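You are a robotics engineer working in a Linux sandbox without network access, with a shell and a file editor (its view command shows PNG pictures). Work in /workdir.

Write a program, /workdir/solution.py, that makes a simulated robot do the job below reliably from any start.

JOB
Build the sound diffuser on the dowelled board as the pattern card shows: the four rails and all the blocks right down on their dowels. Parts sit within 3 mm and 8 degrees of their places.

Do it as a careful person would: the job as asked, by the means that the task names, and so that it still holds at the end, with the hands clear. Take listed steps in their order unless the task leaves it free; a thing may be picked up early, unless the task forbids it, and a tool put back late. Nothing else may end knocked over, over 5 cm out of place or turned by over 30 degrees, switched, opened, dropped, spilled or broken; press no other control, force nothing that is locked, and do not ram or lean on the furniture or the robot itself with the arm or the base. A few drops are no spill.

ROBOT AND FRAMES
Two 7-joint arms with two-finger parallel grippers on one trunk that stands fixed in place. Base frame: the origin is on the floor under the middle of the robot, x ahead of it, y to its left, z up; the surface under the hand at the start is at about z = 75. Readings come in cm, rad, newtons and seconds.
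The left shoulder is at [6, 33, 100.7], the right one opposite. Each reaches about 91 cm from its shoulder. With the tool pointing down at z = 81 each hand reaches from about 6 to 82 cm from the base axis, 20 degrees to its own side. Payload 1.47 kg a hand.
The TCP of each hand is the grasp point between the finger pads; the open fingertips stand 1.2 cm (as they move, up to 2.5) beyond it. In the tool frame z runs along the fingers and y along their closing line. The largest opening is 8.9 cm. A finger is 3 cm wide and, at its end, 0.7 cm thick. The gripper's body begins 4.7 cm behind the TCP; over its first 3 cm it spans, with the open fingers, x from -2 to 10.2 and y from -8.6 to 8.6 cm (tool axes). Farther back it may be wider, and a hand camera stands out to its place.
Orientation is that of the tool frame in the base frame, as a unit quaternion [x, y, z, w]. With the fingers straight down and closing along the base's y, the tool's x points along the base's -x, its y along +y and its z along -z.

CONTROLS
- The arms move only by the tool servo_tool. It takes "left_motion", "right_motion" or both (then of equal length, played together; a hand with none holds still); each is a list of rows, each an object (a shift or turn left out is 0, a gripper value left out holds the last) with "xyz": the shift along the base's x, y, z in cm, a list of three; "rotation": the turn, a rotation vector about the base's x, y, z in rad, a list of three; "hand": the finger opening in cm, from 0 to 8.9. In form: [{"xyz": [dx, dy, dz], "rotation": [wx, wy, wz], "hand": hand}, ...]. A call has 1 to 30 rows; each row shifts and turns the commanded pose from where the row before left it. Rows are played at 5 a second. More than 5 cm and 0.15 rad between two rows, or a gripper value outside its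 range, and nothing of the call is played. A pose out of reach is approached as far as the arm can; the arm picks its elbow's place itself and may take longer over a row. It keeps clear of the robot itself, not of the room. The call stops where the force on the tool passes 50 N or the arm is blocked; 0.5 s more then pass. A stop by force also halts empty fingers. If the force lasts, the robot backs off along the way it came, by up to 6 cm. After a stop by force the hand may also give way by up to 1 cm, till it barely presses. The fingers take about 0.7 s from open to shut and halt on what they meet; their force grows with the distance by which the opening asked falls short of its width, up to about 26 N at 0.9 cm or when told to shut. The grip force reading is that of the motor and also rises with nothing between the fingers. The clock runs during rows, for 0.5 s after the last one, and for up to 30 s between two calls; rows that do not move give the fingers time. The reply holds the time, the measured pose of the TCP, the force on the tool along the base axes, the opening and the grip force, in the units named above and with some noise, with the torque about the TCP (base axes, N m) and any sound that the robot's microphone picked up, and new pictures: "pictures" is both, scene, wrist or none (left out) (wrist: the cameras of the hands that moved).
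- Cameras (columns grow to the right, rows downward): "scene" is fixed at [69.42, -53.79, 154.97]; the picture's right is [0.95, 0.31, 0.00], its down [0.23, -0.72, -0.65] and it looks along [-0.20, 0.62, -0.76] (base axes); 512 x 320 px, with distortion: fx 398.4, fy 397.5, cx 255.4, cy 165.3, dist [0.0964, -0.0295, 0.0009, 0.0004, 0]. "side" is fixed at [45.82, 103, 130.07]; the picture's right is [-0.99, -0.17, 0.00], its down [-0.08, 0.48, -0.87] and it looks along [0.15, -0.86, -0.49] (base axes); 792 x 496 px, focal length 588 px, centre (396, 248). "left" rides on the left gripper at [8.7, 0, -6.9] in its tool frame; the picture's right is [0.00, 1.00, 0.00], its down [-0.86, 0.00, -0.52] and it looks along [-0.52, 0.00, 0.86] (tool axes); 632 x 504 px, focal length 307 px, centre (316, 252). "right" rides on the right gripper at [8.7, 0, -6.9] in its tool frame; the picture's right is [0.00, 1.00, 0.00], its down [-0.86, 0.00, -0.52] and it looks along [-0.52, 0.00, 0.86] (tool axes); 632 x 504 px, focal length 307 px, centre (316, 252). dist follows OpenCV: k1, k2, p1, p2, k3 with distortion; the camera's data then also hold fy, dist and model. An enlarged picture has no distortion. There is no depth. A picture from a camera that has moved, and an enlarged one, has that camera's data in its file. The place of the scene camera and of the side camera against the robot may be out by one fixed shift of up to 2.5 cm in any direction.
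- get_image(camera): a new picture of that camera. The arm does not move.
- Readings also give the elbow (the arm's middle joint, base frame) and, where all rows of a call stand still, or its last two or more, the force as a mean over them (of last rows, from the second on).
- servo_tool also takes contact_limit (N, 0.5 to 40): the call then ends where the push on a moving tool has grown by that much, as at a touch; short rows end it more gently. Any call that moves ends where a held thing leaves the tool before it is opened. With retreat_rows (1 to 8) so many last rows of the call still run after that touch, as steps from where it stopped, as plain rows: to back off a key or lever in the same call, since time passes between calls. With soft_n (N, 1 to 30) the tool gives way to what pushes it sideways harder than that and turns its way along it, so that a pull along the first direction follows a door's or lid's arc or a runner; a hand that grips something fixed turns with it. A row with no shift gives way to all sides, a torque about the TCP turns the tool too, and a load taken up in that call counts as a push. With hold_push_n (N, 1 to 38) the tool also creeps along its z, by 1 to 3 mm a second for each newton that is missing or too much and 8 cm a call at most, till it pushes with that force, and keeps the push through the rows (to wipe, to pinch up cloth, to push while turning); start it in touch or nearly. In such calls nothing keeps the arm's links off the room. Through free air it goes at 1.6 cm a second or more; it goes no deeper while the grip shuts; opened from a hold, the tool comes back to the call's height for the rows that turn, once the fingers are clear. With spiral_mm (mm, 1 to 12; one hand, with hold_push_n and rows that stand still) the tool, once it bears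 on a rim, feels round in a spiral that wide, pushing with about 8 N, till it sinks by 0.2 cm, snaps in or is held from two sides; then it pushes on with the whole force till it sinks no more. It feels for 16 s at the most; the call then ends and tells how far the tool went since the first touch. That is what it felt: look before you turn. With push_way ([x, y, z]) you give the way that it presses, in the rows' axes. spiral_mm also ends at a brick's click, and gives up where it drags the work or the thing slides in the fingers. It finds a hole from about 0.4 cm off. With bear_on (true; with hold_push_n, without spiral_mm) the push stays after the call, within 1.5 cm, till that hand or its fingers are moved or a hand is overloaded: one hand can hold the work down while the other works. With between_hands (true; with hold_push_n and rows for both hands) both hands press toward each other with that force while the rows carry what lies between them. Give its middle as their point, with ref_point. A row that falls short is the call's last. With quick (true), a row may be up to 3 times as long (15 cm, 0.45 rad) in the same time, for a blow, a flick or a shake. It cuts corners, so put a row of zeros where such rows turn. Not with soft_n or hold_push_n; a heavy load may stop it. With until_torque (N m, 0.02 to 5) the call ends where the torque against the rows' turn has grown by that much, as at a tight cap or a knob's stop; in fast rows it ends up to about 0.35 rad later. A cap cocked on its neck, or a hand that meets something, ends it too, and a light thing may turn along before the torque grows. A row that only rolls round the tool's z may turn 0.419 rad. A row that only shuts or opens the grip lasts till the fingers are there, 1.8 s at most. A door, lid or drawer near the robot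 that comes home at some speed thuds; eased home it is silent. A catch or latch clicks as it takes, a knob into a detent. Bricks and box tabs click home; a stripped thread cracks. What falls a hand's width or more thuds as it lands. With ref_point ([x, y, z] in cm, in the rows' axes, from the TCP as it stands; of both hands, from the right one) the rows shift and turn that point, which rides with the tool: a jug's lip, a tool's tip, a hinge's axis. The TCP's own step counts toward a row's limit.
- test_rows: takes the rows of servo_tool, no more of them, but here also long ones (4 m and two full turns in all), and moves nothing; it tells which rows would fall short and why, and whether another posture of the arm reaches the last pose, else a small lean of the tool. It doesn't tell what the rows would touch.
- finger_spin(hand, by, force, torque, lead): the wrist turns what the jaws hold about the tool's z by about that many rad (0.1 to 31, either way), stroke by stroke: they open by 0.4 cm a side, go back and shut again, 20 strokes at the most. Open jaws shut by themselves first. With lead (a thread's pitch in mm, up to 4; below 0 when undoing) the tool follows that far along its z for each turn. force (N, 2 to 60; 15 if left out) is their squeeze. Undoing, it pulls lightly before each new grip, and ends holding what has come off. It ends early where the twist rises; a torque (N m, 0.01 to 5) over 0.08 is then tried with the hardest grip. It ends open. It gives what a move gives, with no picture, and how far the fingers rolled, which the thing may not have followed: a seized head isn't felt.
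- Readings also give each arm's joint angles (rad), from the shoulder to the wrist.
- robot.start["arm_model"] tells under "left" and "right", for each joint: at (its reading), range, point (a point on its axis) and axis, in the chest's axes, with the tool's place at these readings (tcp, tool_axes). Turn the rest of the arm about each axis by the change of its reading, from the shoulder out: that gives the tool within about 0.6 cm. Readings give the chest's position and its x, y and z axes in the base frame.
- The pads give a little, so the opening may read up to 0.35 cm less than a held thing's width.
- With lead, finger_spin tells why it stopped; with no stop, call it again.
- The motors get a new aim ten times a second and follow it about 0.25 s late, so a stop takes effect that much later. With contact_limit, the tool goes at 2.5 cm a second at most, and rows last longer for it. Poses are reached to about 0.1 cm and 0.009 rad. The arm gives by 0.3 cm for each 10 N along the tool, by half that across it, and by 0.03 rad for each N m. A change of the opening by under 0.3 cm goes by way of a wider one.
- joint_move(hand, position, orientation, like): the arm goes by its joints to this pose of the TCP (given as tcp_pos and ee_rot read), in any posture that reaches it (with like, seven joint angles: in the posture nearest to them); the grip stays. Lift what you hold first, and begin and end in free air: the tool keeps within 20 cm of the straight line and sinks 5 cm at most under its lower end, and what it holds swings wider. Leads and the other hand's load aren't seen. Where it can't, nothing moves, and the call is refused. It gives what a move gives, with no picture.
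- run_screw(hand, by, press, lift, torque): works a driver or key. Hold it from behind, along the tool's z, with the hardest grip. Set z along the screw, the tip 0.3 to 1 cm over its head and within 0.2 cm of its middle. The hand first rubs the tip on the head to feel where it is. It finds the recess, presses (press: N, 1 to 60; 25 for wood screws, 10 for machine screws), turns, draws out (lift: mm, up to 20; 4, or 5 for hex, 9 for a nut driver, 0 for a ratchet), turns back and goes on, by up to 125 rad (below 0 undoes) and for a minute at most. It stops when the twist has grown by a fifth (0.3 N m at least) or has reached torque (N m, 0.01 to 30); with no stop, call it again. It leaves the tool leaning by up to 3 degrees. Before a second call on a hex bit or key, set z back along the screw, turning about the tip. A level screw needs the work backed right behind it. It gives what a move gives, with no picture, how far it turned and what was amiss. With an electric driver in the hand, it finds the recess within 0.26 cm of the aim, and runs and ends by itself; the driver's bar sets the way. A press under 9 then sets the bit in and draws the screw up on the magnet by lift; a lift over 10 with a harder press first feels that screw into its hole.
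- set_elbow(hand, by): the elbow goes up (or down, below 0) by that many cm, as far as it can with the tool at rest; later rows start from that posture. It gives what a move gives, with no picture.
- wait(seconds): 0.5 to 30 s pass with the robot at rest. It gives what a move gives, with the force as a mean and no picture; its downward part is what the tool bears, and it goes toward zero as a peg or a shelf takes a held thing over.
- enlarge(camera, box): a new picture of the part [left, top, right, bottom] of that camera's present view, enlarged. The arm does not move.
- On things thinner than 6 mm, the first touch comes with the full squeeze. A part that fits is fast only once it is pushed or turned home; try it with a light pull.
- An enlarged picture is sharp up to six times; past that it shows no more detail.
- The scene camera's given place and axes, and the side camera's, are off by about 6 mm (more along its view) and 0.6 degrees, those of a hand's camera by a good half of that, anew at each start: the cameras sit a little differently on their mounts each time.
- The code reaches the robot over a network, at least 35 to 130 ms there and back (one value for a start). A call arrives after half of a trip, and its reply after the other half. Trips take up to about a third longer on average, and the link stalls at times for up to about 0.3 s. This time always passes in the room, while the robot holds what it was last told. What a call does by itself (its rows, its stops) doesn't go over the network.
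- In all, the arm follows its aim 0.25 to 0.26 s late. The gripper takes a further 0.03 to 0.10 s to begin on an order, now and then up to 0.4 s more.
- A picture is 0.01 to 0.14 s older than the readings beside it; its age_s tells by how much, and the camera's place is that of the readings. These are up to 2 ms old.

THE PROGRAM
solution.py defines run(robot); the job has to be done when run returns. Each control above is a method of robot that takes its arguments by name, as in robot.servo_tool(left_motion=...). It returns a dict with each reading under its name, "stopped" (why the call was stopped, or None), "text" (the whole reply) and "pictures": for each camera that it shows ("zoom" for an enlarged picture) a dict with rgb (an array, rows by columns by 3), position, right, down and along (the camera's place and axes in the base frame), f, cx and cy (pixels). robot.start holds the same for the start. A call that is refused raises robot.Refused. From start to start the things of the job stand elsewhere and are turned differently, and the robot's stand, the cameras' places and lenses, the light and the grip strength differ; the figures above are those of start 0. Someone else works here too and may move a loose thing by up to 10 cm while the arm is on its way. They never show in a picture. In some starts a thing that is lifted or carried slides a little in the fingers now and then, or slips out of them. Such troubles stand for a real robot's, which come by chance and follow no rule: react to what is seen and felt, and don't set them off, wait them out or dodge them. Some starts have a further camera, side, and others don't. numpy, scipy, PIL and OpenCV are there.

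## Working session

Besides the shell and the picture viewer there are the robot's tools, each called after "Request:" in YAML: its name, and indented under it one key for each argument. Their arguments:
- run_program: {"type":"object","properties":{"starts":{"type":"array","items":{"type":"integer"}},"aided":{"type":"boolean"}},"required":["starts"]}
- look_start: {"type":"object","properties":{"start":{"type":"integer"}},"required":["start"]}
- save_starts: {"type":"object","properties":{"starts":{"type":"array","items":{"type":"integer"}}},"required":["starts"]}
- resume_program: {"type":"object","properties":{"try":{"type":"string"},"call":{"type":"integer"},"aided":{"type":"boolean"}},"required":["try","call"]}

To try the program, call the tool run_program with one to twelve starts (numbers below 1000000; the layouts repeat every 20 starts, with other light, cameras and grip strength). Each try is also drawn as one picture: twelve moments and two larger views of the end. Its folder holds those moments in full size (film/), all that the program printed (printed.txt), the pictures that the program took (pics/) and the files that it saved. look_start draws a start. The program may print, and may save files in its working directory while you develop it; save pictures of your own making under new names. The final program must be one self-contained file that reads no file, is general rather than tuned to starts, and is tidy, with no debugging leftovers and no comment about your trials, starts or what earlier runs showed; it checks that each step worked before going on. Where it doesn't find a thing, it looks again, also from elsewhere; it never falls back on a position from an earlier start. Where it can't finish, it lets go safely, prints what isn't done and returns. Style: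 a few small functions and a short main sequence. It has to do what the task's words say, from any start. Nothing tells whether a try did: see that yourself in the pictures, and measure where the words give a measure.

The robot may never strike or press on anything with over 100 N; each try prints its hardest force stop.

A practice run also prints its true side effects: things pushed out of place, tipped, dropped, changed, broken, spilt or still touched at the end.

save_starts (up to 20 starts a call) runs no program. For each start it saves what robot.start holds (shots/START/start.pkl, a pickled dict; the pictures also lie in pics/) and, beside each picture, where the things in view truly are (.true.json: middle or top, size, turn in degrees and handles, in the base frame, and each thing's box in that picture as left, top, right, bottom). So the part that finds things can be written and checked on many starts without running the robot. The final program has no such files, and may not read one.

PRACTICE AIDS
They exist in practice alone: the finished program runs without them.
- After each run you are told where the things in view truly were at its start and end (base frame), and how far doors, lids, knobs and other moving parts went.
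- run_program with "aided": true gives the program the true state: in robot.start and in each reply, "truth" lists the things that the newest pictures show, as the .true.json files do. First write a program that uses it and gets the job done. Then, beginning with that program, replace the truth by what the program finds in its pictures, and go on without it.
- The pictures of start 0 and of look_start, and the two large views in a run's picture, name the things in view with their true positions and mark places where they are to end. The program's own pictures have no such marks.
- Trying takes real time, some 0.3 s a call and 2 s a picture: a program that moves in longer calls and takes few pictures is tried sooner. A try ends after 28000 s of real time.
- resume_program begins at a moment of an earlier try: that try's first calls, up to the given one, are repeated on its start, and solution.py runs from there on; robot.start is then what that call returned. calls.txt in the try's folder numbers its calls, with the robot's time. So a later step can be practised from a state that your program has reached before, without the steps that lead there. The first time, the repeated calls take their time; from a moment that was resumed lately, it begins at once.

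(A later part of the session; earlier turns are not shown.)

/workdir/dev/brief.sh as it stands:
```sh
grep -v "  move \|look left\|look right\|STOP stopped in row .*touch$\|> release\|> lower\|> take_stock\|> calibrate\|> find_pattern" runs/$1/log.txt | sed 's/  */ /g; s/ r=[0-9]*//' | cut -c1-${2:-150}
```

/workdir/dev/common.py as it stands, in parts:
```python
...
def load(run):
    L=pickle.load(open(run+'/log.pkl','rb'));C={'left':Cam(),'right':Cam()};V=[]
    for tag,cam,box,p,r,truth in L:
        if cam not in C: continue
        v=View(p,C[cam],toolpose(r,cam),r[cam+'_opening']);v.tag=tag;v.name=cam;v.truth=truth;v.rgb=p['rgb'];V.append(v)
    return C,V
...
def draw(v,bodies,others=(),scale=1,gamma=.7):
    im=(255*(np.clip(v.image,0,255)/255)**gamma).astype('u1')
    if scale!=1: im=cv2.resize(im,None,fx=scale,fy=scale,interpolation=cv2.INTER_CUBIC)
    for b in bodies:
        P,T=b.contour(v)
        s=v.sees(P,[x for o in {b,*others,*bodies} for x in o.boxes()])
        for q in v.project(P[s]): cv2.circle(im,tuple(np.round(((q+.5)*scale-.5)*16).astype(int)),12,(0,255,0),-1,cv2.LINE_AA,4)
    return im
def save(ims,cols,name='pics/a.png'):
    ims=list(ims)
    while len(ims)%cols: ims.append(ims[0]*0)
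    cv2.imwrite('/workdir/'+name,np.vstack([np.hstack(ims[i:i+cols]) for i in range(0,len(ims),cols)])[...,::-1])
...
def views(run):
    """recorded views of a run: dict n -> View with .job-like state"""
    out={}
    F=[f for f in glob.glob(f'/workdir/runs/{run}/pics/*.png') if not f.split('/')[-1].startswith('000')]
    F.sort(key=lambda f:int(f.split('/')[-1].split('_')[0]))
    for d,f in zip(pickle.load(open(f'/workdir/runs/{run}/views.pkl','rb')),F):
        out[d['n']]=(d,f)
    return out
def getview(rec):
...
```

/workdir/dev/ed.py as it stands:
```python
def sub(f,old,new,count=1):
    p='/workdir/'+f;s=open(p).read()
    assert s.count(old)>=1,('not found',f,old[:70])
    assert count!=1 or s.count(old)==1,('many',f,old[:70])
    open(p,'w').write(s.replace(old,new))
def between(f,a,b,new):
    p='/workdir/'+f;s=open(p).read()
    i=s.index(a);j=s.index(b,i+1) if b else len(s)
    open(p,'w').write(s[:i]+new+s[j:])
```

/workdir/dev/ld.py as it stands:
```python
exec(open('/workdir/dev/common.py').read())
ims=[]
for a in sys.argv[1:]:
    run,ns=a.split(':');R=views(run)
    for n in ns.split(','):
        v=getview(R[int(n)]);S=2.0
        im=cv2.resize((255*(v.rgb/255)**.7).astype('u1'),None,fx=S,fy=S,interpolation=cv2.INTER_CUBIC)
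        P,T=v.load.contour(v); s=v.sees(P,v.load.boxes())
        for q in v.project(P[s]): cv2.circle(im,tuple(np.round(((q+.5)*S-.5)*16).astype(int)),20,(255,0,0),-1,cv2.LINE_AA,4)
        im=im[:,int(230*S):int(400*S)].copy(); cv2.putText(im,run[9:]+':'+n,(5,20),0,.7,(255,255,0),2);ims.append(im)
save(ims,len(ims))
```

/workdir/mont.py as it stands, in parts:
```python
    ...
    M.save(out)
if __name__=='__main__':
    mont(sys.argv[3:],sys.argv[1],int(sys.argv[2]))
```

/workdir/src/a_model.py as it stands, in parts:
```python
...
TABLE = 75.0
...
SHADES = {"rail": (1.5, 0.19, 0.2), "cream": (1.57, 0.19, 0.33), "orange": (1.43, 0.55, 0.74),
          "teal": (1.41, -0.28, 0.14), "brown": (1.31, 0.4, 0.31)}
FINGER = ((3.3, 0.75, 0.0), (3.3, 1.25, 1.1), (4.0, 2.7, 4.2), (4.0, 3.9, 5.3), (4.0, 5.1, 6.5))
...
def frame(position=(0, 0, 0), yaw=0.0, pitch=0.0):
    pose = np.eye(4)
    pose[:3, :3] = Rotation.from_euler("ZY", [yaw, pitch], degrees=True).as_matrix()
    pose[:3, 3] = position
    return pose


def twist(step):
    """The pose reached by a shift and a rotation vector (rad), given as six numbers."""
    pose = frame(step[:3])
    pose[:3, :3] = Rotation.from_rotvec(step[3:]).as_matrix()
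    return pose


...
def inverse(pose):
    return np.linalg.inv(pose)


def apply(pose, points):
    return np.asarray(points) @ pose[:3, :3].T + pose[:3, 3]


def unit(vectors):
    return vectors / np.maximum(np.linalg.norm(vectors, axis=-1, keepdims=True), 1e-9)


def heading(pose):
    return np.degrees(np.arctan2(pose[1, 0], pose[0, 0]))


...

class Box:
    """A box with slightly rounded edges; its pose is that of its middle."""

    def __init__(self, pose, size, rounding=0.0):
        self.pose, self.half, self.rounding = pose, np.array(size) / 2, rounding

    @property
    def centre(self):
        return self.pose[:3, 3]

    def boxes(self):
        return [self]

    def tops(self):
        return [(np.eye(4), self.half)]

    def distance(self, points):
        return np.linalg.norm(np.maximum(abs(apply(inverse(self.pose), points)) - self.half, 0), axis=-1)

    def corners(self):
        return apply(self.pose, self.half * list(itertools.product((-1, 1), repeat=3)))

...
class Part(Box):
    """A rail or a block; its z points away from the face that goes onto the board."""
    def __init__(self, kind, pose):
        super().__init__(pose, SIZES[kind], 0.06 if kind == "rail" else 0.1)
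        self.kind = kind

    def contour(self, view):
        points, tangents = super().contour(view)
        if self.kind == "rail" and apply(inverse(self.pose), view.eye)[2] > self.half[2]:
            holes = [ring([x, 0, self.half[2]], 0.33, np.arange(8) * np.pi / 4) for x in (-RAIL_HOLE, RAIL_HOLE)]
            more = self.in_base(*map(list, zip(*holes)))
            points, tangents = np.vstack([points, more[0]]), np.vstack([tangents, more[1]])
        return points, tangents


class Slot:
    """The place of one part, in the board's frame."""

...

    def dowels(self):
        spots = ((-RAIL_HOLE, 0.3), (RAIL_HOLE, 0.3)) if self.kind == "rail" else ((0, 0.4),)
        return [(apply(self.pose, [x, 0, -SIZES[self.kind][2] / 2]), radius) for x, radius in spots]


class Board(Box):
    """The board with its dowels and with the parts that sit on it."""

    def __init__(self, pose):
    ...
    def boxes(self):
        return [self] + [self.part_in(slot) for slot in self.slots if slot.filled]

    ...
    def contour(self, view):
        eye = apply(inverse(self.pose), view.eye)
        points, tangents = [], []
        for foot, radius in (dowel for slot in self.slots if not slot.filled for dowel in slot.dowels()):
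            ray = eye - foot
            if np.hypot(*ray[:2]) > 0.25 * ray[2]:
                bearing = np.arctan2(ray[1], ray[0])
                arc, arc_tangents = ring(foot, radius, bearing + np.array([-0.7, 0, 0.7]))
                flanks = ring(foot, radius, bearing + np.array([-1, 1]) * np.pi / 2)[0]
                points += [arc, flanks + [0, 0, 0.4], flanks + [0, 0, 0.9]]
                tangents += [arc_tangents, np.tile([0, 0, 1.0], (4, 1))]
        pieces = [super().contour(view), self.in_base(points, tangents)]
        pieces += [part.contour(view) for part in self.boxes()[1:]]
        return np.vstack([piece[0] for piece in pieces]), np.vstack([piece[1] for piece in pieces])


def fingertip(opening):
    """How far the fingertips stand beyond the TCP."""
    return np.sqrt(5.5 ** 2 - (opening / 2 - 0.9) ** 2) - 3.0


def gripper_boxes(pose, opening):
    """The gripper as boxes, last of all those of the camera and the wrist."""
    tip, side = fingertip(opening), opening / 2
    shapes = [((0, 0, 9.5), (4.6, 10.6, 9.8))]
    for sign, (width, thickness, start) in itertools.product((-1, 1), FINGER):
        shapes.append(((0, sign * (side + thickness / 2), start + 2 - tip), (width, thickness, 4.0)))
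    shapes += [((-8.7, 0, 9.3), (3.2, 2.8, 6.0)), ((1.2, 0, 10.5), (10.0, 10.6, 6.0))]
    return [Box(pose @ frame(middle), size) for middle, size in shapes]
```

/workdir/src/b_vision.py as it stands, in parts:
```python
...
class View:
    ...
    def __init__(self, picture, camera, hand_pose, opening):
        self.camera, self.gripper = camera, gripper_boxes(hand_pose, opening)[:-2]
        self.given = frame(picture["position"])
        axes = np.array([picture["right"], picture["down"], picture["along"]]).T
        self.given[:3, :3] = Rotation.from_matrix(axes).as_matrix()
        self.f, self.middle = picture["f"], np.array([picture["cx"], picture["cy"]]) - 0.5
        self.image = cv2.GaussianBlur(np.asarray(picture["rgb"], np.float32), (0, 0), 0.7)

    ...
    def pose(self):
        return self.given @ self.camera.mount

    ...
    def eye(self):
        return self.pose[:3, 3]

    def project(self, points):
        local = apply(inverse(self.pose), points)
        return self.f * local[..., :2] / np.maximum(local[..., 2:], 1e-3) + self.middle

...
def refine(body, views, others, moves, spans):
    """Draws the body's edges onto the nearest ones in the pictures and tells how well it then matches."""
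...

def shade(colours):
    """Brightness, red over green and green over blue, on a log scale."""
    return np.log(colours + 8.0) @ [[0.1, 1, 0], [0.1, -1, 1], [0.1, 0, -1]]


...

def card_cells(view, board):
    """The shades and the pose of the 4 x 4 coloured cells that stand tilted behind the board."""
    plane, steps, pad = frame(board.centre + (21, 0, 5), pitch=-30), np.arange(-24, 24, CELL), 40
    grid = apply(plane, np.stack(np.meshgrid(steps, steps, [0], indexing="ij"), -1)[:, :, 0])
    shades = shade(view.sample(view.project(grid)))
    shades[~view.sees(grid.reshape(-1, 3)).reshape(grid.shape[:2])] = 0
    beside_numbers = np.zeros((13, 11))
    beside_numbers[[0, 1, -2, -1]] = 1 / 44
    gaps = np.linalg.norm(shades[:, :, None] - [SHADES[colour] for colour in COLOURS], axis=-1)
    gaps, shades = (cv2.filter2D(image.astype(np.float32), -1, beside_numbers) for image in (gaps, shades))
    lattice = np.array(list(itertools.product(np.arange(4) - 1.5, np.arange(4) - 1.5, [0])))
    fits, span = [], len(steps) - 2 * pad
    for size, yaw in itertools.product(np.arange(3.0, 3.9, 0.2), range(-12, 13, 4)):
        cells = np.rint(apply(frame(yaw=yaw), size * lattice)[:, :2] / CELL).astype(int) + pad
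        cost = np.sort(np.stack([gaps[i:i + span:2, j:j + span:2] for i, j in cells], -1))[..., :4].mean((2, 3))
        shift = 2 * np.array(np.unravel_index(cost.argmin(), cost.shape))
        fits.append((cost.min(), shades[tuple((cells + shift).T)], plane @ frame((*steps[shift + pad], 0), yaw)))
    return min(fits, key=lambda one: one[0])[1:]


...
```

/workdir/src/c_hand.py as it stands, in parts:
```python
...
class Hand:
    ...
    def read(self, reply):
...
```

View /workdir/pics/a.png

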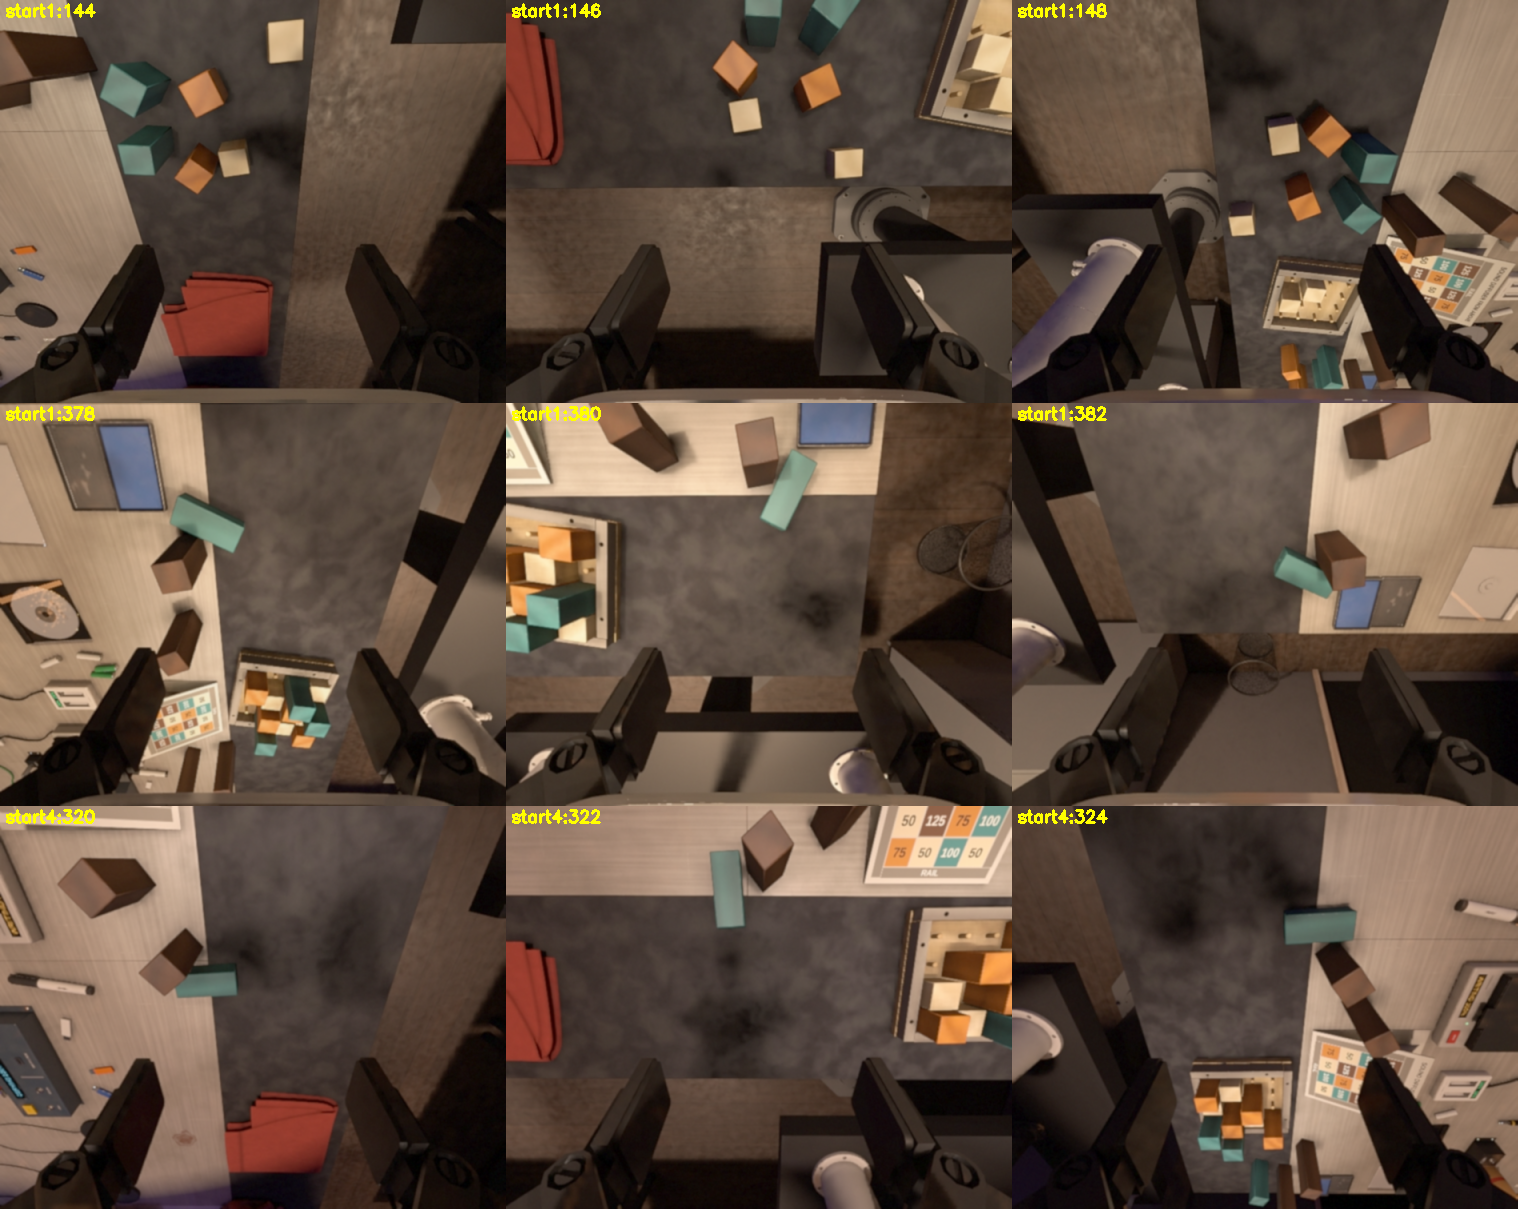

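```bash
cd /workdir && sed -n '/^\[17[0-9] /p;/^\[18[0-9] /p' runs/013_start13/log.txt | sed 's/  */ /g; s/ r=[0-9]*//' | cut -c1-170; python3 dev/ld.py 013_start13:179,183,119 013_start7:55,79
```

```text
[171 t=377] move l [45.65 11.29 92. ] [-178.5 0.3 0. ] err [-0.11 0.09 -0.34] [-0. 0.11 -0. ] F [0.3 0.6 0.2] [-0.01 -0.03 0.01] o 5.33 q7 30 30 st 41 
[171 t=377] > pick left cream@[39.75 45.32 77.5 ] [7.6 0. 0. ] [0. 0. 1.5] [90. 0. 0.] 
[172 t=380] move l [39.75 45.32 92. ] [97.6 0. 0. ] err [ 0.02 -0.02 -0.13] [ 0.41 -0.05 -0.1 ] F [1.1 0.1 0.2] [-0.02 -0.03 0.06] o 8.85 q7 -89 -102 st 33 
[173 t=380] look left
[173 t=380] fit cream 0.94 [39.72 45.3 77.5 ] [6.1 0. 0. ] moved [-0.03 -0.01 0. ] [-1.6 0. 0. ]
[174 t=385] move l [39.72 45.3 83.5 ] [96.1 0. 0. ] err [-0.03 0.03 -0.01] [0.39 0.26 0.09] F [-0.5 0. -0.8] [ 0.01 -0.03 -0.03] o 5.29 q7 -95 -104 st 29 6
[175 t=387] move l [39.72 45.3 79. ] [96.1 0. 0. ] err [ 0.02 0.02 -0.07] [0.4 0.1 0.01] F [0.8 0.4 1.1] [0. 0. 0.01] o 5.29 q7 -103 -104 st 28 6
[177 t=391] move l [39.73 45.31 92.94] [96.1 0. 0. ] err [-0.11 -0.06 -0. ] [0.39 0.26 0.01] F [0.2 0.4 0.2] [ 0. -0.01 -0.02] o 4.14 q7 -90 -104 st 33 
[177 t=391] > seat slot cream [ 2.2 -2.2] [0. 0. 0.] [180. 0. 0.] 
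[178 t=396] move l [54.3 7.17 92.93] [-89. -0.4 0. ] err [-0.03 0.06 -0.04] [-0.4 0.16 0.01] F [ 0.1 -0.4 -0.6] [-0.02 0.01 0.01] o 4.14 q7 118 119 st 50 
[179 t=396] look left
[179 t=396] fit board 0.89 [52.1 9.29 75.9 ] [1. 0. 0.] moved [-0.01 -0.02 0. ] [0. 0. 0.]
[179 t=396] load 0.51 in hand [-0.05 0.02 -1.12] [-90.2 0.4 2.3] was [-0.03 0. -1.43] [-90. -0. -0.4]
[180 t=401] STOP stopped in row 4 (left hand): touch
[180 t=401] move l [54.28 7.07 83.42] [-88.8 2.3 -0.3] err [0.03 0.01 0.59] [-0.55 -0.14 0.28] F [ 0.3 -0.2 0.7] [-0.04 0.02 -0.01] o 4.14 q7 119 119 st 48 6
[180 t=401] !!! TROUBLE the hand met something on its way [54.31 7.08 84.01]
[180 t=401] > recover [54.31 7.08 84.01] 
[180 t=401] > set_down left cream@[ 33.6 -17.71 77.5 ] [136.3 0. 0. ] 
[181 t=402] move l [54.31 7.08 92.65] [-88.5 1.7 -0.2] err [-0.03 0.05 0.01] [ 0.08 -0.08 -0. ] F [0.4 0.2 0.2] [0. 0.01 0.02] o 4.14 q7 120 120 st 51 
[182 t=405] move l [ 33.52 -17.78 92.62] [-133.5 2.3 -0.3] err [-0.06 0.09 0.13] [-0.26 -0.13 0.1 ] F [-0.5 -0.4 -0.3] [0.03 0.03 0.05] o 4.14 q7 113 108 st 53 
[183 t=405] look left
[183 t=405] load 0.53 in hand [ 0.04 -0.03 -1.03] [-89.9 -0.1 -0.9] was [-0.05 0.02 -1.12] [-90.2 0.4 2.3]
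[184 t=411] STOP stopped in row 4 (left hand): touch
[184 t=411] move l [ 33.65 -17.7 79.53] [-133.8 -0.9 0.1] err [-0. -0.06 1.1 ] [ 0.34 -0.57 -0.06] F [-0.4 0.5 0.3] [0.03 0.06 0.05] o 4.13 q7 112 108 st 50 6
[184 t=411] !!! TROUBLE the hand met something on its way [ 33.65 -17.76 80.63]
[185 t=413] move l [ 33.65 -17.76 92.56] [-133.8 -0.2 0.3] err [-0.11 0.04 0.08] [ 0. -0. -0.] F [ 0.3 0.9 -0.2] [-0.02 0.02 0.01] o 4.13 q7 110 108 st 53 
[186 t=417] move l [ 28. 50. 108.] [90. 0. 0.] err [ 0.05 -0.01 0.01] [ 0.24 -0.08 0.32] F [-0.8 0.4 -1. ] [ 0.01 0.07 -0.01] o 4.13 q7 -77 -128 st 38 
[187 t=418] move r [ 28. -50. 108.] [-90. 0. 0.] err [0.04 0.04 0. ] [ 0.08 -0.08 -0.16] F [0.2 0.3 0. ] [ 0. 0.02 -0.01] o 8.87 q7 -123 -128 st 38 
[187 t=418] end
```

View /workdir/pics/a.png

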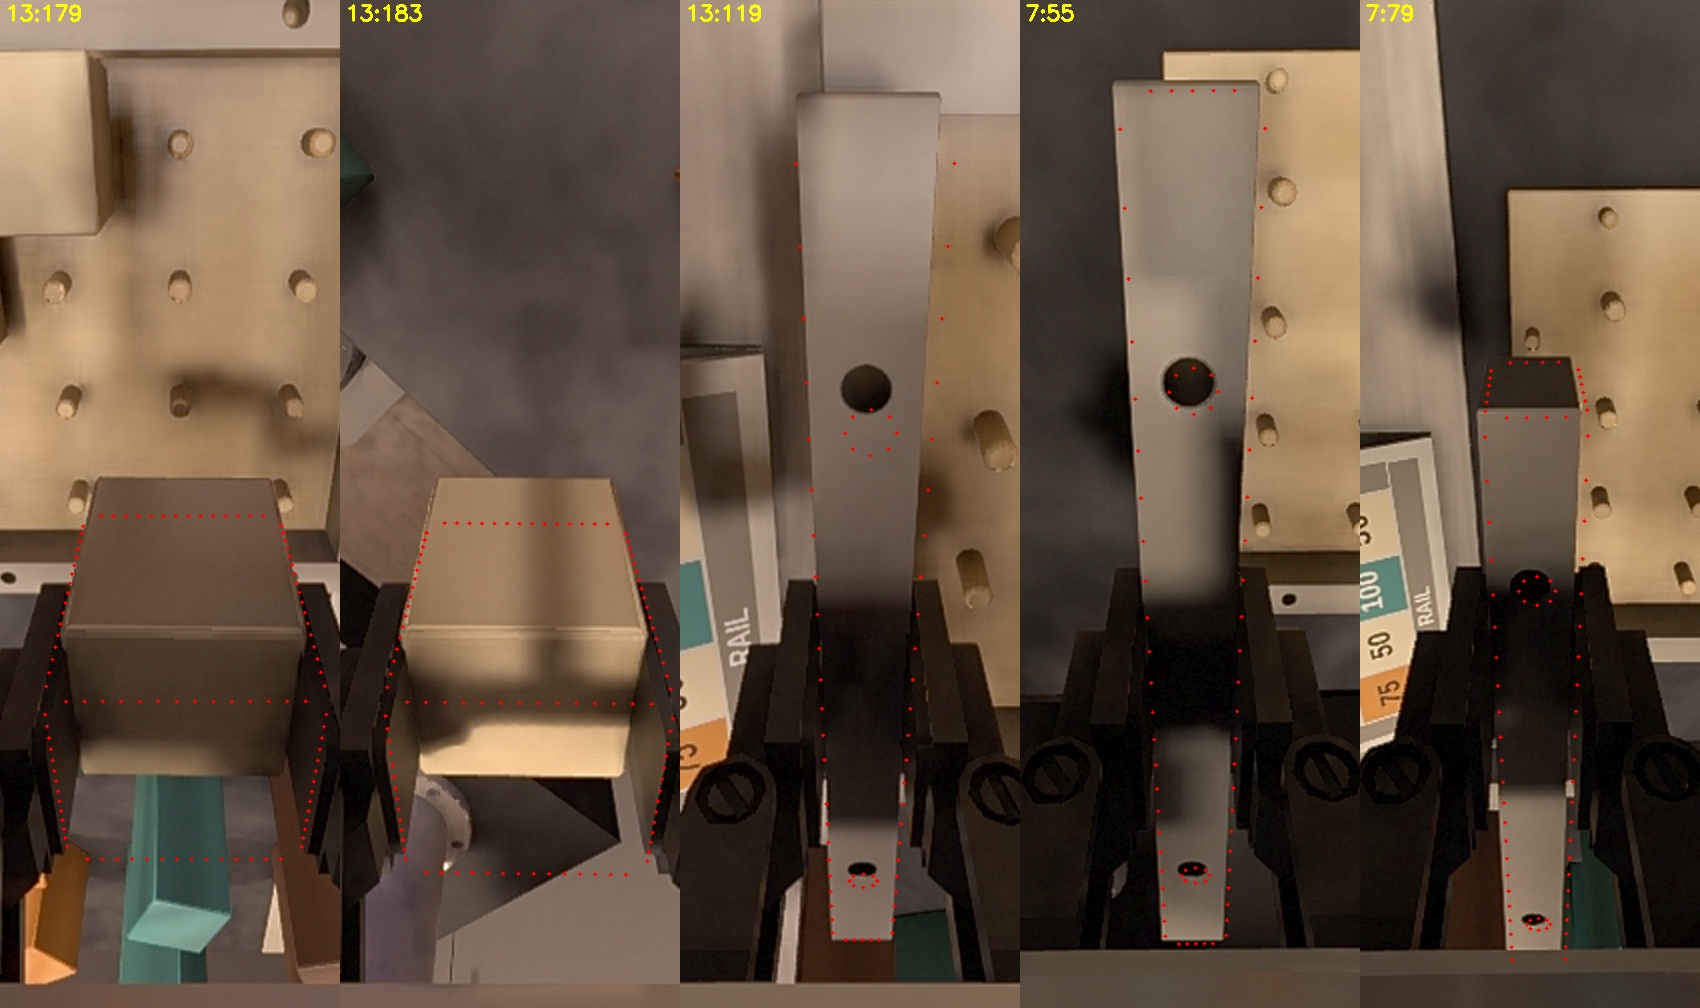

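```bash
cd /workdir && cat solution.py | tail -32; python3 - <<'E'
import pickle,numpy as np,collections
np.set_printoptions(suppress=True,precision=2,linewidth=200)
T=pickle.load(open('runs/015_start0/t.pkl','rb'));A=pickle.load(open('runs/015_start0/arm.pkl','rb'))
print(len(T))
for j in (A['left']['joints'] if 'joints' in A['left'] else A['left']): print(j)
import re
print(collections.Counter(re.sub(r'[-\d.]+','#',t[-1])[:230] for t in T).most_common(8))
xs=sorted({(t[0],t[1]) for t in T});ys=sorted({t[2] for t in T});ps=sorted({t[3] for t in T})
print(ys,ps)
D={t[:4]:t for t in T}
for x in xs:
    print(x,' | '.join(''.join(('.' if D[(*x,y,p)][-1].startswith('every') else 'X') if D[(*x,y,p)][4]<63 and D[(*x,y,p)][5]<63 else ('o' if D[(*x,y,p)][-1].startswith('every') else '-') for y in ys if (*x,y,p) in D) for p in ps))
E
```

```text
        self.go(target, turn=rough + wrap(heading(target) - heading(self.aim) - rough), **options)

    def press(self):
        """Pushes down lightly and gives way to the sides, so that a hole slides onto its dowel."""
        self.play([{"xyz": [0, 0, 0]}] * 16, hold_push_n=6, soft_n=1, push_way=[0, 0, -1])
        self.aim = self.pose.copy()
        self.check_load()

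    def set_fingers(self, opening):
        self.play([{"hand": float(opening)}, {"xyz": [0, 0, 0]}])
import pickle
def run(robot):
    h=Hand(robot,'left'); h.swing(frame((45,20,100),180))
    pickle.dump(robot.start['arm_model'],open('arm.pkl','wb'))
    def rows(a,b):
        out=[]
        rough = h.sign * (h.wrist_for(b) - h.wrist_for(a)) + h.bearing(b) - h.bearing(a)
        turn=rough + wrap(heading(b) - heading(a) - rough)
        mid=frame(b[:3,3]+(0,0,12),heading(a)+turn/2); 
        mid2=frame(b[:3,3]+(0,0,12),heading(b)); top=raised(b,12)
        P=[a,mid,mid2,top,b]
        return [{'xyz':(q[:3,3]-p[:3,3]).tolist(),'rotation':(rotation_of(q)*rotation_of(p).inv()).as_rotvec().tolist()} for p,q in zip(P,P[1:])]
    out=[];k=0
    for x,y in (36,33),(50,33),(62,33),(72,33),(50,-5):
        for yaw in range(0,360,45):
            for pitch in -60,-45,45,60:
                b=frame((x,y,79),yaw,pitch); b=frame((x,y,79),yaw+h.bearing(b),pitch)
                if yaw==0: continue
                r=robot.test_rows(left_motion=rows(h.aim,b))
                out.append((x,y,yaw,pitch,h.stretch(b),h.stretch(raised(b,12)),h.wrist_for(b),r['text']))
                if k<2: print({a:v for a,v in r.items()}); k+=1
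    pickle.dump(out,open('t.pkl','wb'))
140
at
range
point
axis
slides
tcp
tool_axes
[('every row is in reach', 108), ('left hand would fall short: row #, # (row #: the arm is stretched; short by # cm and # rad; no clear posture reaches the last pose from here; it does with the tool turned by [#, #, #] rad about the base axes)', 14), ('left hand would fall short: row #, # (row #: the arm is stretched; short by # cm and # rad; no clear posture reaches the last pose from here)', 8), ('left hand would fall short: row #, # (row #: the arm would meet the other arm; short by # cm and # rad; another posture of the arm reaches the last pose)', 4), ('left hand would fall short: row #, # (row #: the arm would meet the other arm; short by # cm and # rad; no clear posture reaches the last pose from here; it does with the tool turned by [#, #, #] rad about the base axes)', 4), ('left hand would fall short: row #, # (row #: joint # at its end (# is at the shoulder); short by # cm and # rad; another posture of the arm reaches the last pose)', 1), ("left hand would fall short: row #, # (row #: the arm would meet the robot's body; short by # cm and # rad; no clear posture reaches the last pose from here; it does with the tool turned by [#, #, #] rad about the base axes)", 1)]
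[45, 90, 135, 180, 225, 270, 315] [-60, -45, 45, 60]
(36, 33) ....... | ....... | ...X... | ...X...
(50, -5) .X---.. | .X---.. | -....X- | -....X-
(50, 33) ....... | ....... | ....... | .......
(62, 33) ..---.. | ..o-o.. | o.....o | -.....-
(72, 33) ..---.. | ..---.. | -.....- | -.....-
```

```bash
cd /workdir && cat > dev/like.py <<'E'
exec(open('/workdir/dev/common.py').read())
ims=[]
for a in sys.argv[1:]:
    run,n=a.split(':');v=getview(views(run)[int(n)])
    row=[v.rgb]
    for k in 'cream','orange','teal','brown':
        d=(shade(v.image)-SHADES[k])*(1,1,1)
        row.append(np.repeat((255*np.exp(-(d**2).sum(2)/0.2**2))[...,None],3,2).astype('u1'))
    ims+=[cv2.resize(r,None,fx=.55,fy=.55,interpolation=cv2.INTER_AREA) for r in row]
save(ims,5)
E
python3 dev/like.py 013_start0:487 013_start1:148 013_start1:380 013_start4:324
```

```text
(no output)
```

View /workdir/pics/a.png

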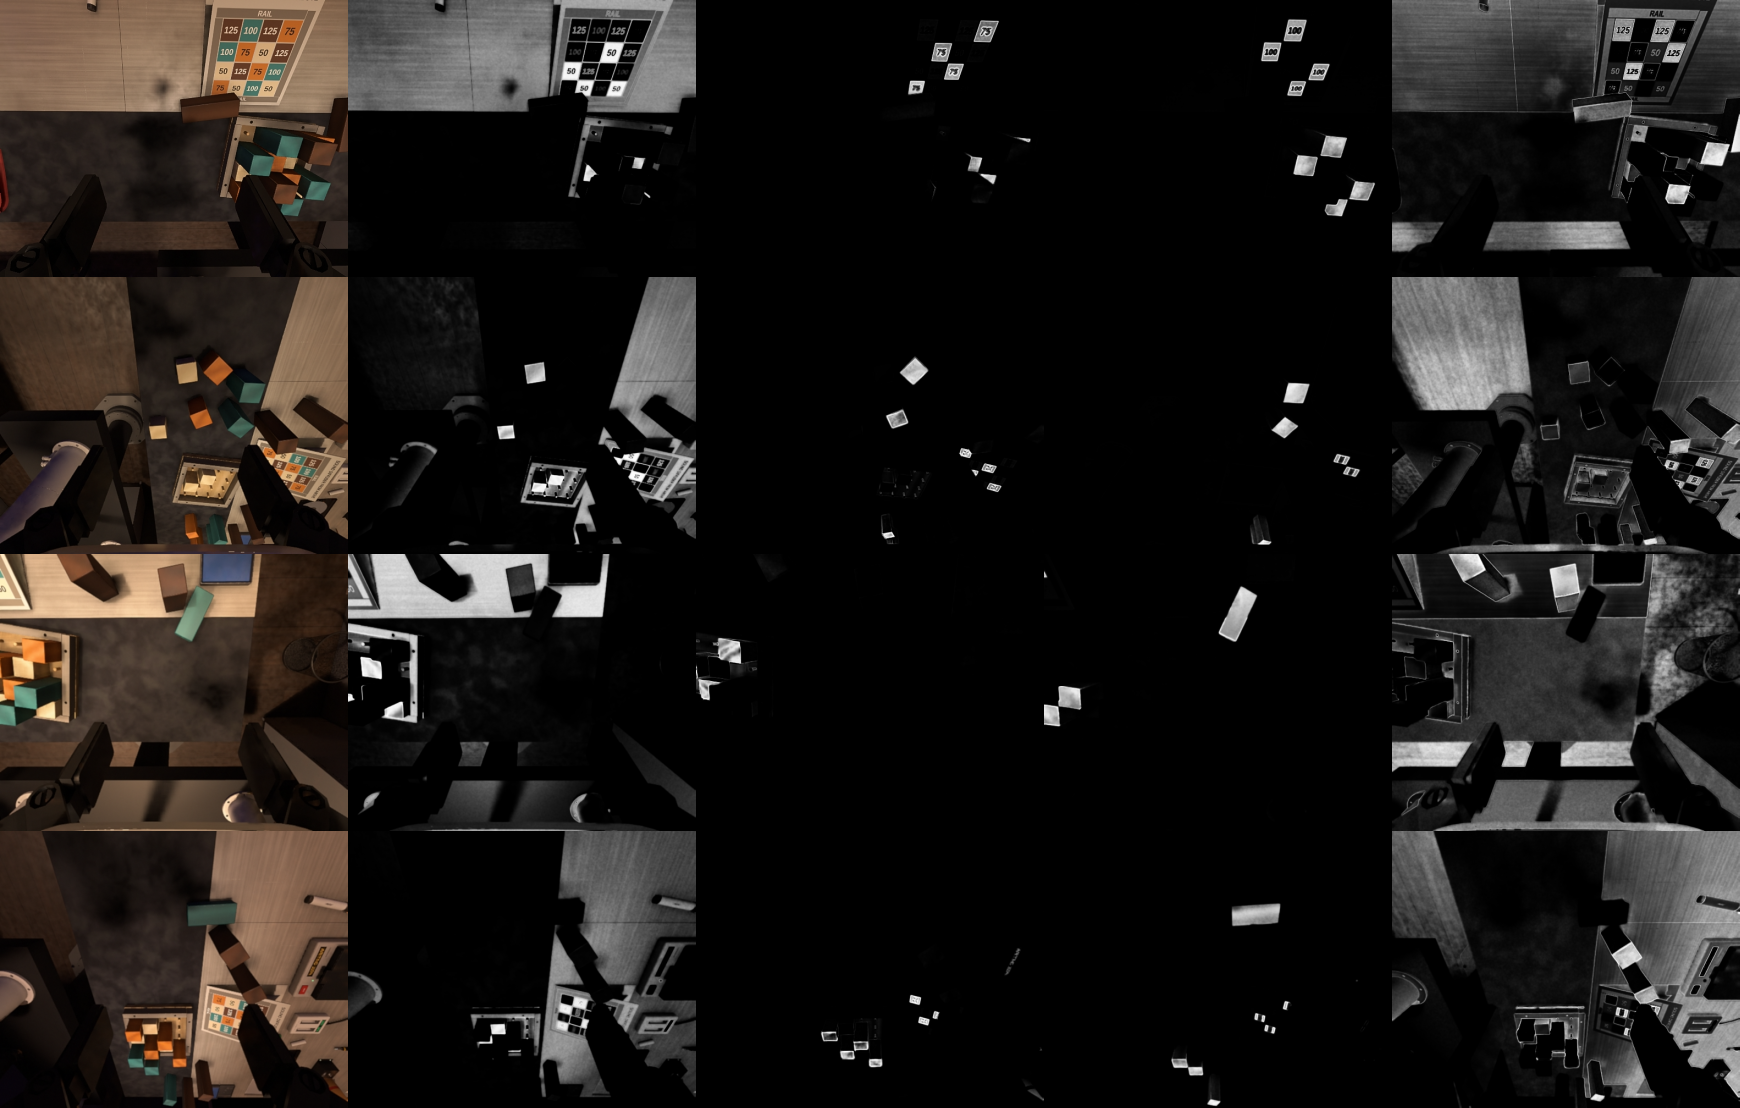

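```bash
cd /workdir && cp -r src src_013 && python3 - <<'E'
exec(open('dev/ed.py').read())
f='src/a_model.py'
sub(f,'''def heading(pose):
    return np.degrees(np.arctan2(pose[1, 0], pose[0, 0]))
''','''def heading(pose):
    return np.degrees(np.arctan2(-pose[0, 1], pose[1, 1]))
''')
sub(f,'''class Box:
    """A box with slightly rounded edges; its pose is that of its middle."""
''','''QUARTER_TURNS = [twist(np.r_[0, 0, 0, turn]).round() for turn in Rotation.create_group("O").as_rotvec()]
CORNERS = np.array(list(itertools.product((-1, 1), repeat=3)))


class Box:
    """A box with slightly rounded edges; its pose is that of its middle."""
''')
sub(f,'''    def boxes(self):
        return [self]

''','''    def boxes(self):
        return [self]

    def solids(self):
        return self.boxes()

    def extents(self, axes):
        """The box's lengths along the axes of a frame that is given in its own."""
        return 2 * self.half @ abs(axes[:3, :3])

''')
sub(f,"apply(self.pose, self.half * list(itertools.product((-1, 1), repeat=3)))","apply(self.pose, self.half * CORNERS)")
sub(f,'''        self.kind = kind

    def contour(self, view):
        points, tangents = super().contour(view)
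''','''        self.kind = kind

    def turns_from_upright(self):
        up = self.pose[2, :3]
        axis = abs(up).argmax()
        return 0 if axis == 2 and up[2] > 0 else 1 if axis == 0 or (axis == 1 and self.kind != "rail") else 2

    def stands(self):
        return self.pose[2, 2] > 0.998 and self.centre[2] - self.half[2] < TABLE + 0.5

    def contour(self, view):
        points, tangents = super().contour(view)
''')
sub(f,'''    def tops(self):
        return super().tops() + [''','''    def dowels(self):
        return [dowel for slot in self.slots if not slot.filled for dowel in slot.dowels()]

    def solids(self):
        return self.boxes() + [Box(self.pose @ frame(foot), (2 * radius, 2 * radius, 3)) for foot, radius in self.dowels()]

    def tops(self):
        return super().tops() + [''')
sub(f,"for foot, radius in (dowel for slot in self.slots if not slot.filled for dowel in slot.dowels()):","for foot, radius in self.dowels():")
sub(f,'''def fingertip(opening):''','''def gaps(these, those):
    """How far each of these boxes is at least from each of those; below 0 where they overlap."""
    pairs = np.broadcast_arrays(np.array([box.pose.T for box in these])[:, None], [box.pose.T for box in those])
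    (axes, others), apart = (poses[..., :3, :3] for poses in pairs), (pairs[0] - pairs[1])[..., 3, :3, None]
    crossed = np.cross(axes[..., None, :], others[..., None, :, :]).reshape(len(these), len(those), 9, 3)
    lines = unit(np.concatenate([axes, others, crossed + 1e-6], 2))
    spans = (abs(lines @ axes.swapaxes(2, 3)) @ np.array([box.half for box in these])[:, None, :, None] +
             abs(lines @ others.swapaxes(2, 3)) @ np.array([box.half for box in those])[:, :, None])
    return (abs(lines @ apart) - spans).max((2, 3))


def fingertip(opening):''')
between(f,'def gripper_boxes',None,'''def gripper_boxes(pose, opening):
    """The gripper as boxes: five for each finger, then its body, the camera, the wrist and the forearm."""
    tip, side = fingertip(opening), opening / 2
    shapes = [((0, sign * (side + thickness / 2), start + 2 - tip), (width, thickness, 4.0))
              for sign, (width, thickness, start) in itertools.product((-1, 1), FINGER)]
    shapes += [((0, 0, 9.5), (4.6, 10.6, 9.8)), ((-8.7, 0, 9.3), (3.2, 2.8, 6.0)),
               ((1.2, 0, 10.5), (10.0, 10.6, 6.0)), ((0, 0, 24), (18, 18, 16))]
    return [Box(pose @ frame(middle), size) for middle, size in shapes]
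''')
sub(f,'''    pose[:3, :3] = Rotation.from_euler("ZY", [yaw, pitch], degrees=True).as_matrix()
''','''    if yaw or pitch:
        pose[:3, :3] = Rotation.from_euler("ZY", [yaw, pitch], degrees=True).as_matrix()
''')
f='src/b_vision.py'
sub(f,"gripper_boxes(hand_pose, opening)[:-2]","gripper_boxes(hand_pose, opening)[:-3]")
sub(f,'''


def shade(colours):''','''

def shade(colours):''')
sub(f,'''def card_cells(view, board):''','''class Faces:
    """Tells how well rectangles in space match the lit face of a part in a picture."""

    def __init__(self, view, kind):
        self.view = view
        self.likeness = np.exp(-np.square((shade(view.image) - SHADES[kind]) / 0.28).sum(2)).astype(np.float32)
        slope = cv2.Sobel(view.image, -1, 1, 0, scale=0.25) + 1j * cv2.Sobel(view.image, -1, 0, 1, scale=0.25)
        field = (slope ** 2).sum(2) / (np.linalg.norm(view.image, axis=2) + 35) ** 2
        self.field = field / (abs(field) + 0.02)

    def at(self, image, pixels):
        columns, rows = pixels.real.astype(int), pixels.imag.astype(int)
        inside = (columns > 0) & (columns < image.shape[1]) & (rows > 0) & (rows < image.shape[0])
        return image.take(rows * image.shape[1] + columns, mode="clip") * inside

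    def pixels(self, points):
        return ((self.view.project(points) + 0.5) @ [1, 1j]).astype(np.complex64)

    def score(self, corners, blur):
        field = sum(cv2.GaussianBlur(side, (0, 0), blur) * k for side, k in ((self.field.real, 1), (self.field.imag, 1j)))
        starts = self.pixels(corners)
        sides = np.roll(starts, 1, 1) - starts
        lines = sum(self.at(field, starts + part * sides) for part in (0.15, 0.38, 0.62, 0.85))
        lines = -(lines * sides.conj() ** 2).real / (abs(sides) ** 2 + 1)
        middle = starts.mean(1, keepdims=True)
        colour = self.at(self.likeness, middle + 0.65 * (starts - middle)).mean(1)
        return np.sqrt(np.maximum(lines, 0)).mean(1) ** 2 * np.sqrt(colour)


def hunt(kind, turn, views, solids, spot):
    """The likeliest poses near the spot of a part that may lie aslant, with the z side of `turn` uppermost."""
    random, half = np.random.default_rng(), Part(kind, turn).extents(turn) / 2
    faces, best = [Faces(view, kind) for view in views], max(len(views) // 2, 2)
    guesses = random.uniform(-1, 1, (400000, 6)) * (22, 22, 12, 90, 40, 40) + (*spot[:2], 0, 0, 0, 0)
    guesses[:, 2] = guesses[:, 2] ** 3 / 144
    guesses[guesses[:, 2] < 0, 2] = guesses[guesses[:, 2] < 0, 4] = guesses[guesses[:, 2] < 0, 5] = 0
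    return guesses


def card_cells(view, board):''')
E
cat > dev/hunt0.py <<'E'
exec(open('/workdir/dev/common.py').read())
def hunt(kind, turn, views, solids, spot, N=600000, M=100000, keep=250, kids=50):
    random, half = np.random.default_rng(), Part(kind, turn).extents(turn) / 2
    faces, best = [Faces(view, kind) for view in views], max(len(views) // 2, 2)
    agreed = lambda scores: np.sort(scores, 0)[-best:].prod(0)
    guesses = random.uniform(-1, 1, (N, 6)) * (22, 22, 1, 90, 45, 45) + (*spot[:2], 0, 0, 0, 0)
    guesses[guesses[:, 2] < -0.5, 4:] = 0
    guesses[:, 2] = TABLE + 2 * half[2] + 12 * np.maximum(guesses[:, 2]+.5, 0) ** 2/2.25
    odds = agreed([face.at(face.likeness, face.pixels(guesses[:, :3])) for face in faces]) ** (2/best)+1e-9
    guesses = guesses[random.choice(N, M, p=odds / odds.sum())]
    guesses[:, 3] = random.uniform(-90, 90, M)
    guesses[:, 4:] *= random.uniform(-1.2, 1.2, (M, 2))
    for spread in 1, 0.8, 0.6, 0.45, 0.3, 0.2, 0.15, 0.1:
        axes = Rotation.from_euler("ZYX", guesses[:, 3:], degrees=True).as_matrix()
        corners = (half * CORNERS[[1, 3, 7, 5]] - (0, 0, half[2])) @ axes.swapaxes(1, 2)
        guesses[:, 2] = np.maximum(guesses[:, 2], TABLE + 2 * half[2] * axes[:, 2, 2] - corners[..., 2].min(1))
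        score = agreed([face.score(corners + guesses[:, None, :3], 1 + 3 * spread) for face in faces])
        order = np.argsort(-score)[:8000]
        order = order[np.sort(np.unique(np.rint(guesses[order] / (1.5, 1.5, 2, 30, 30, 30)), axis=0, return_index=True)[1])]
        middles = guesses[order, :3] - half[2] * axes[order, :, 2]
        free = np.min([box.distance(middles) for box in solids], 0) > 0.5 * half.min()
        order, middles = order[free][:keep], middles[free][:keep]
        steps = random.normal(0, spread, (kids, len(order), 6)) * (0.7, 0.7, 0.7, 8, 10, 10)
        steps[0] = 0
        guesses = (guesses[order] + steps).reshape(-1, 6)
    poses = np.tile(np.eye(4), (len(order), 1, 1))
    poses[:, :3, :3], poses[:, :3, 3] = axes[order], middles
    return poses[:8] @ inverse(turn), score[order][:8]**(1/best)
def ups(kind):
    return [np.eye(4),frame(pitch=90)]+([frame(yaw=90)@frame(pitch=90)@frame(yaw=90)] if kind=='rail' else [])
if __name__=='__main__':
  ims=[]
  for run,ns,kind,spot in [('013_start0',(393,395,397),'brown',(54.8,-.8)),('013_start0',(485,487,489),'brown',(71.8,41.8)),('013_start1',(144,146,148),'cream',(38.7,60)),('013_start1',(378,380,382),'teal',(55.5,-11.5)),('013_start4',(320,322,324),'teal',(54.6,51.1))]:
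    R=views(run);V=[getview(R[n]) for n in ns];v=V[-1]
    things=v.things+[Box(v.d['card'],(21,19,9))]
    C=[];t=time.time()
    for turn in ups(kind):
        P,S=hunt(kind,turn,V,[b for x in things for b in x.boxes()],spot)
        for p,s in zip(P,S):
            part=Part(kind,p);q=refine(part,V,things,np.eye(6),[.5,.5,.5,.1,.1,.1]);C.append((q,s,part))
    C.sort(key=lambda c:-c[0])
    print(run,ns,f'{time.time()-t:.1f}s')
    for q,s,p in C[:3]+C[8:9]: print(f'  {q:.2f} {s:.2f}',p.centre.round(2),p.pose[2,:3].round(2),round(p.corners()[:,2].min(),2))
    for v in V:
        c=v.project(C[0][2].centre).astype(int);im=np.pad(draw(v,[C[0][2]],things,2),((160,160),(160,160),(0,0)))
        ims.append(im[2*c[1]+30:2*c[1]+290,2*c[0]+30:2*c[0]+290])
  save(ims,6)
E
python3 dev/hunt0.py
```

```text
013_start0 (393, 395, 397) 8.3s
  0.89 2.13 [64.97 -0.05 76.7 ] [ 1.   -0.01 -0.  ] 74.61
  0.64 1.69 [64.97 -0.45 76.95] [ 0.98 -0.21  0.01] 74.41
  0.59 1.59 [64.98  0.23 76.91] [ 0.99  0.14 -0.02] 74.45
  0.15 2.06 [36.47 -1.   82.16] [0.78 0.01 0.63] 76.6
013_start0 (485, 487, 489) 4.7s
  0.45 2.02 [89.56 39.48 79.04] [0.5  0.81 0.31] 74.39
  0.40 1.97 [88.58 39.7  80.59] [0.56 0.79 0.25] 76.23
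  0.30 1.98 [89.84 39.51 78.96] [ 0.57 -0.82  0.02] 75.97
  0.12 1.81 [82.75 39.88 81.67] [-0.81  0.09  0.58] 76.18
013_start1 (144, 146, 148) 4.9s
  0.97 3.13 [41.67 61.78 77.5 ] [ 0.01 -0.    1.  ] 74.98
  0.97 3.07 [41.65 61.78 77.51] [ 0. -0.  1.] 74.99
  0.93 2.91 [41.77 61.76 77.45] [-0.02 -0.04  1.  ] 74.82
  0.54 2.60 [41.8  61.31 77.82] [ 0.95 -0.03  0.3 ] 75.04
013_start1 (378, 380, 382) 6.7s
  0.98 1.81 [ 62.44 -15.61  76.83] [ 1.    0.   -0.02] 74.68
  0.98 1.95 [ 62.44 -15.61  76.83] [ 1.    0.   -0.02] 74.68
  0.98 2.21 [ 62.44 -15.61  76.83] [ 1.    0.   -0.02] 74.68
  0.40 1.08 [47.36 12.33 84.55] [ 0.3  -0.12  0.95] 78.95
013_start4 (320, 322, 324) 6.5s
  0.92 2.23 [62.62 55.56 76.97] [ 1.   -0.01  0.  ] 74.88
  0.91 1.58 [62.62 55.55 76.96] [ 1.   -0.01  0.  ] 74.87
  0.73 1.74 [62.64 55.45 76.99] [ 1.   -0.08 -0.02] 74.67
  0.42 1.52 [59.7  53.39 82.17] [ 0.45 -0.06  0.89] 76.67
```

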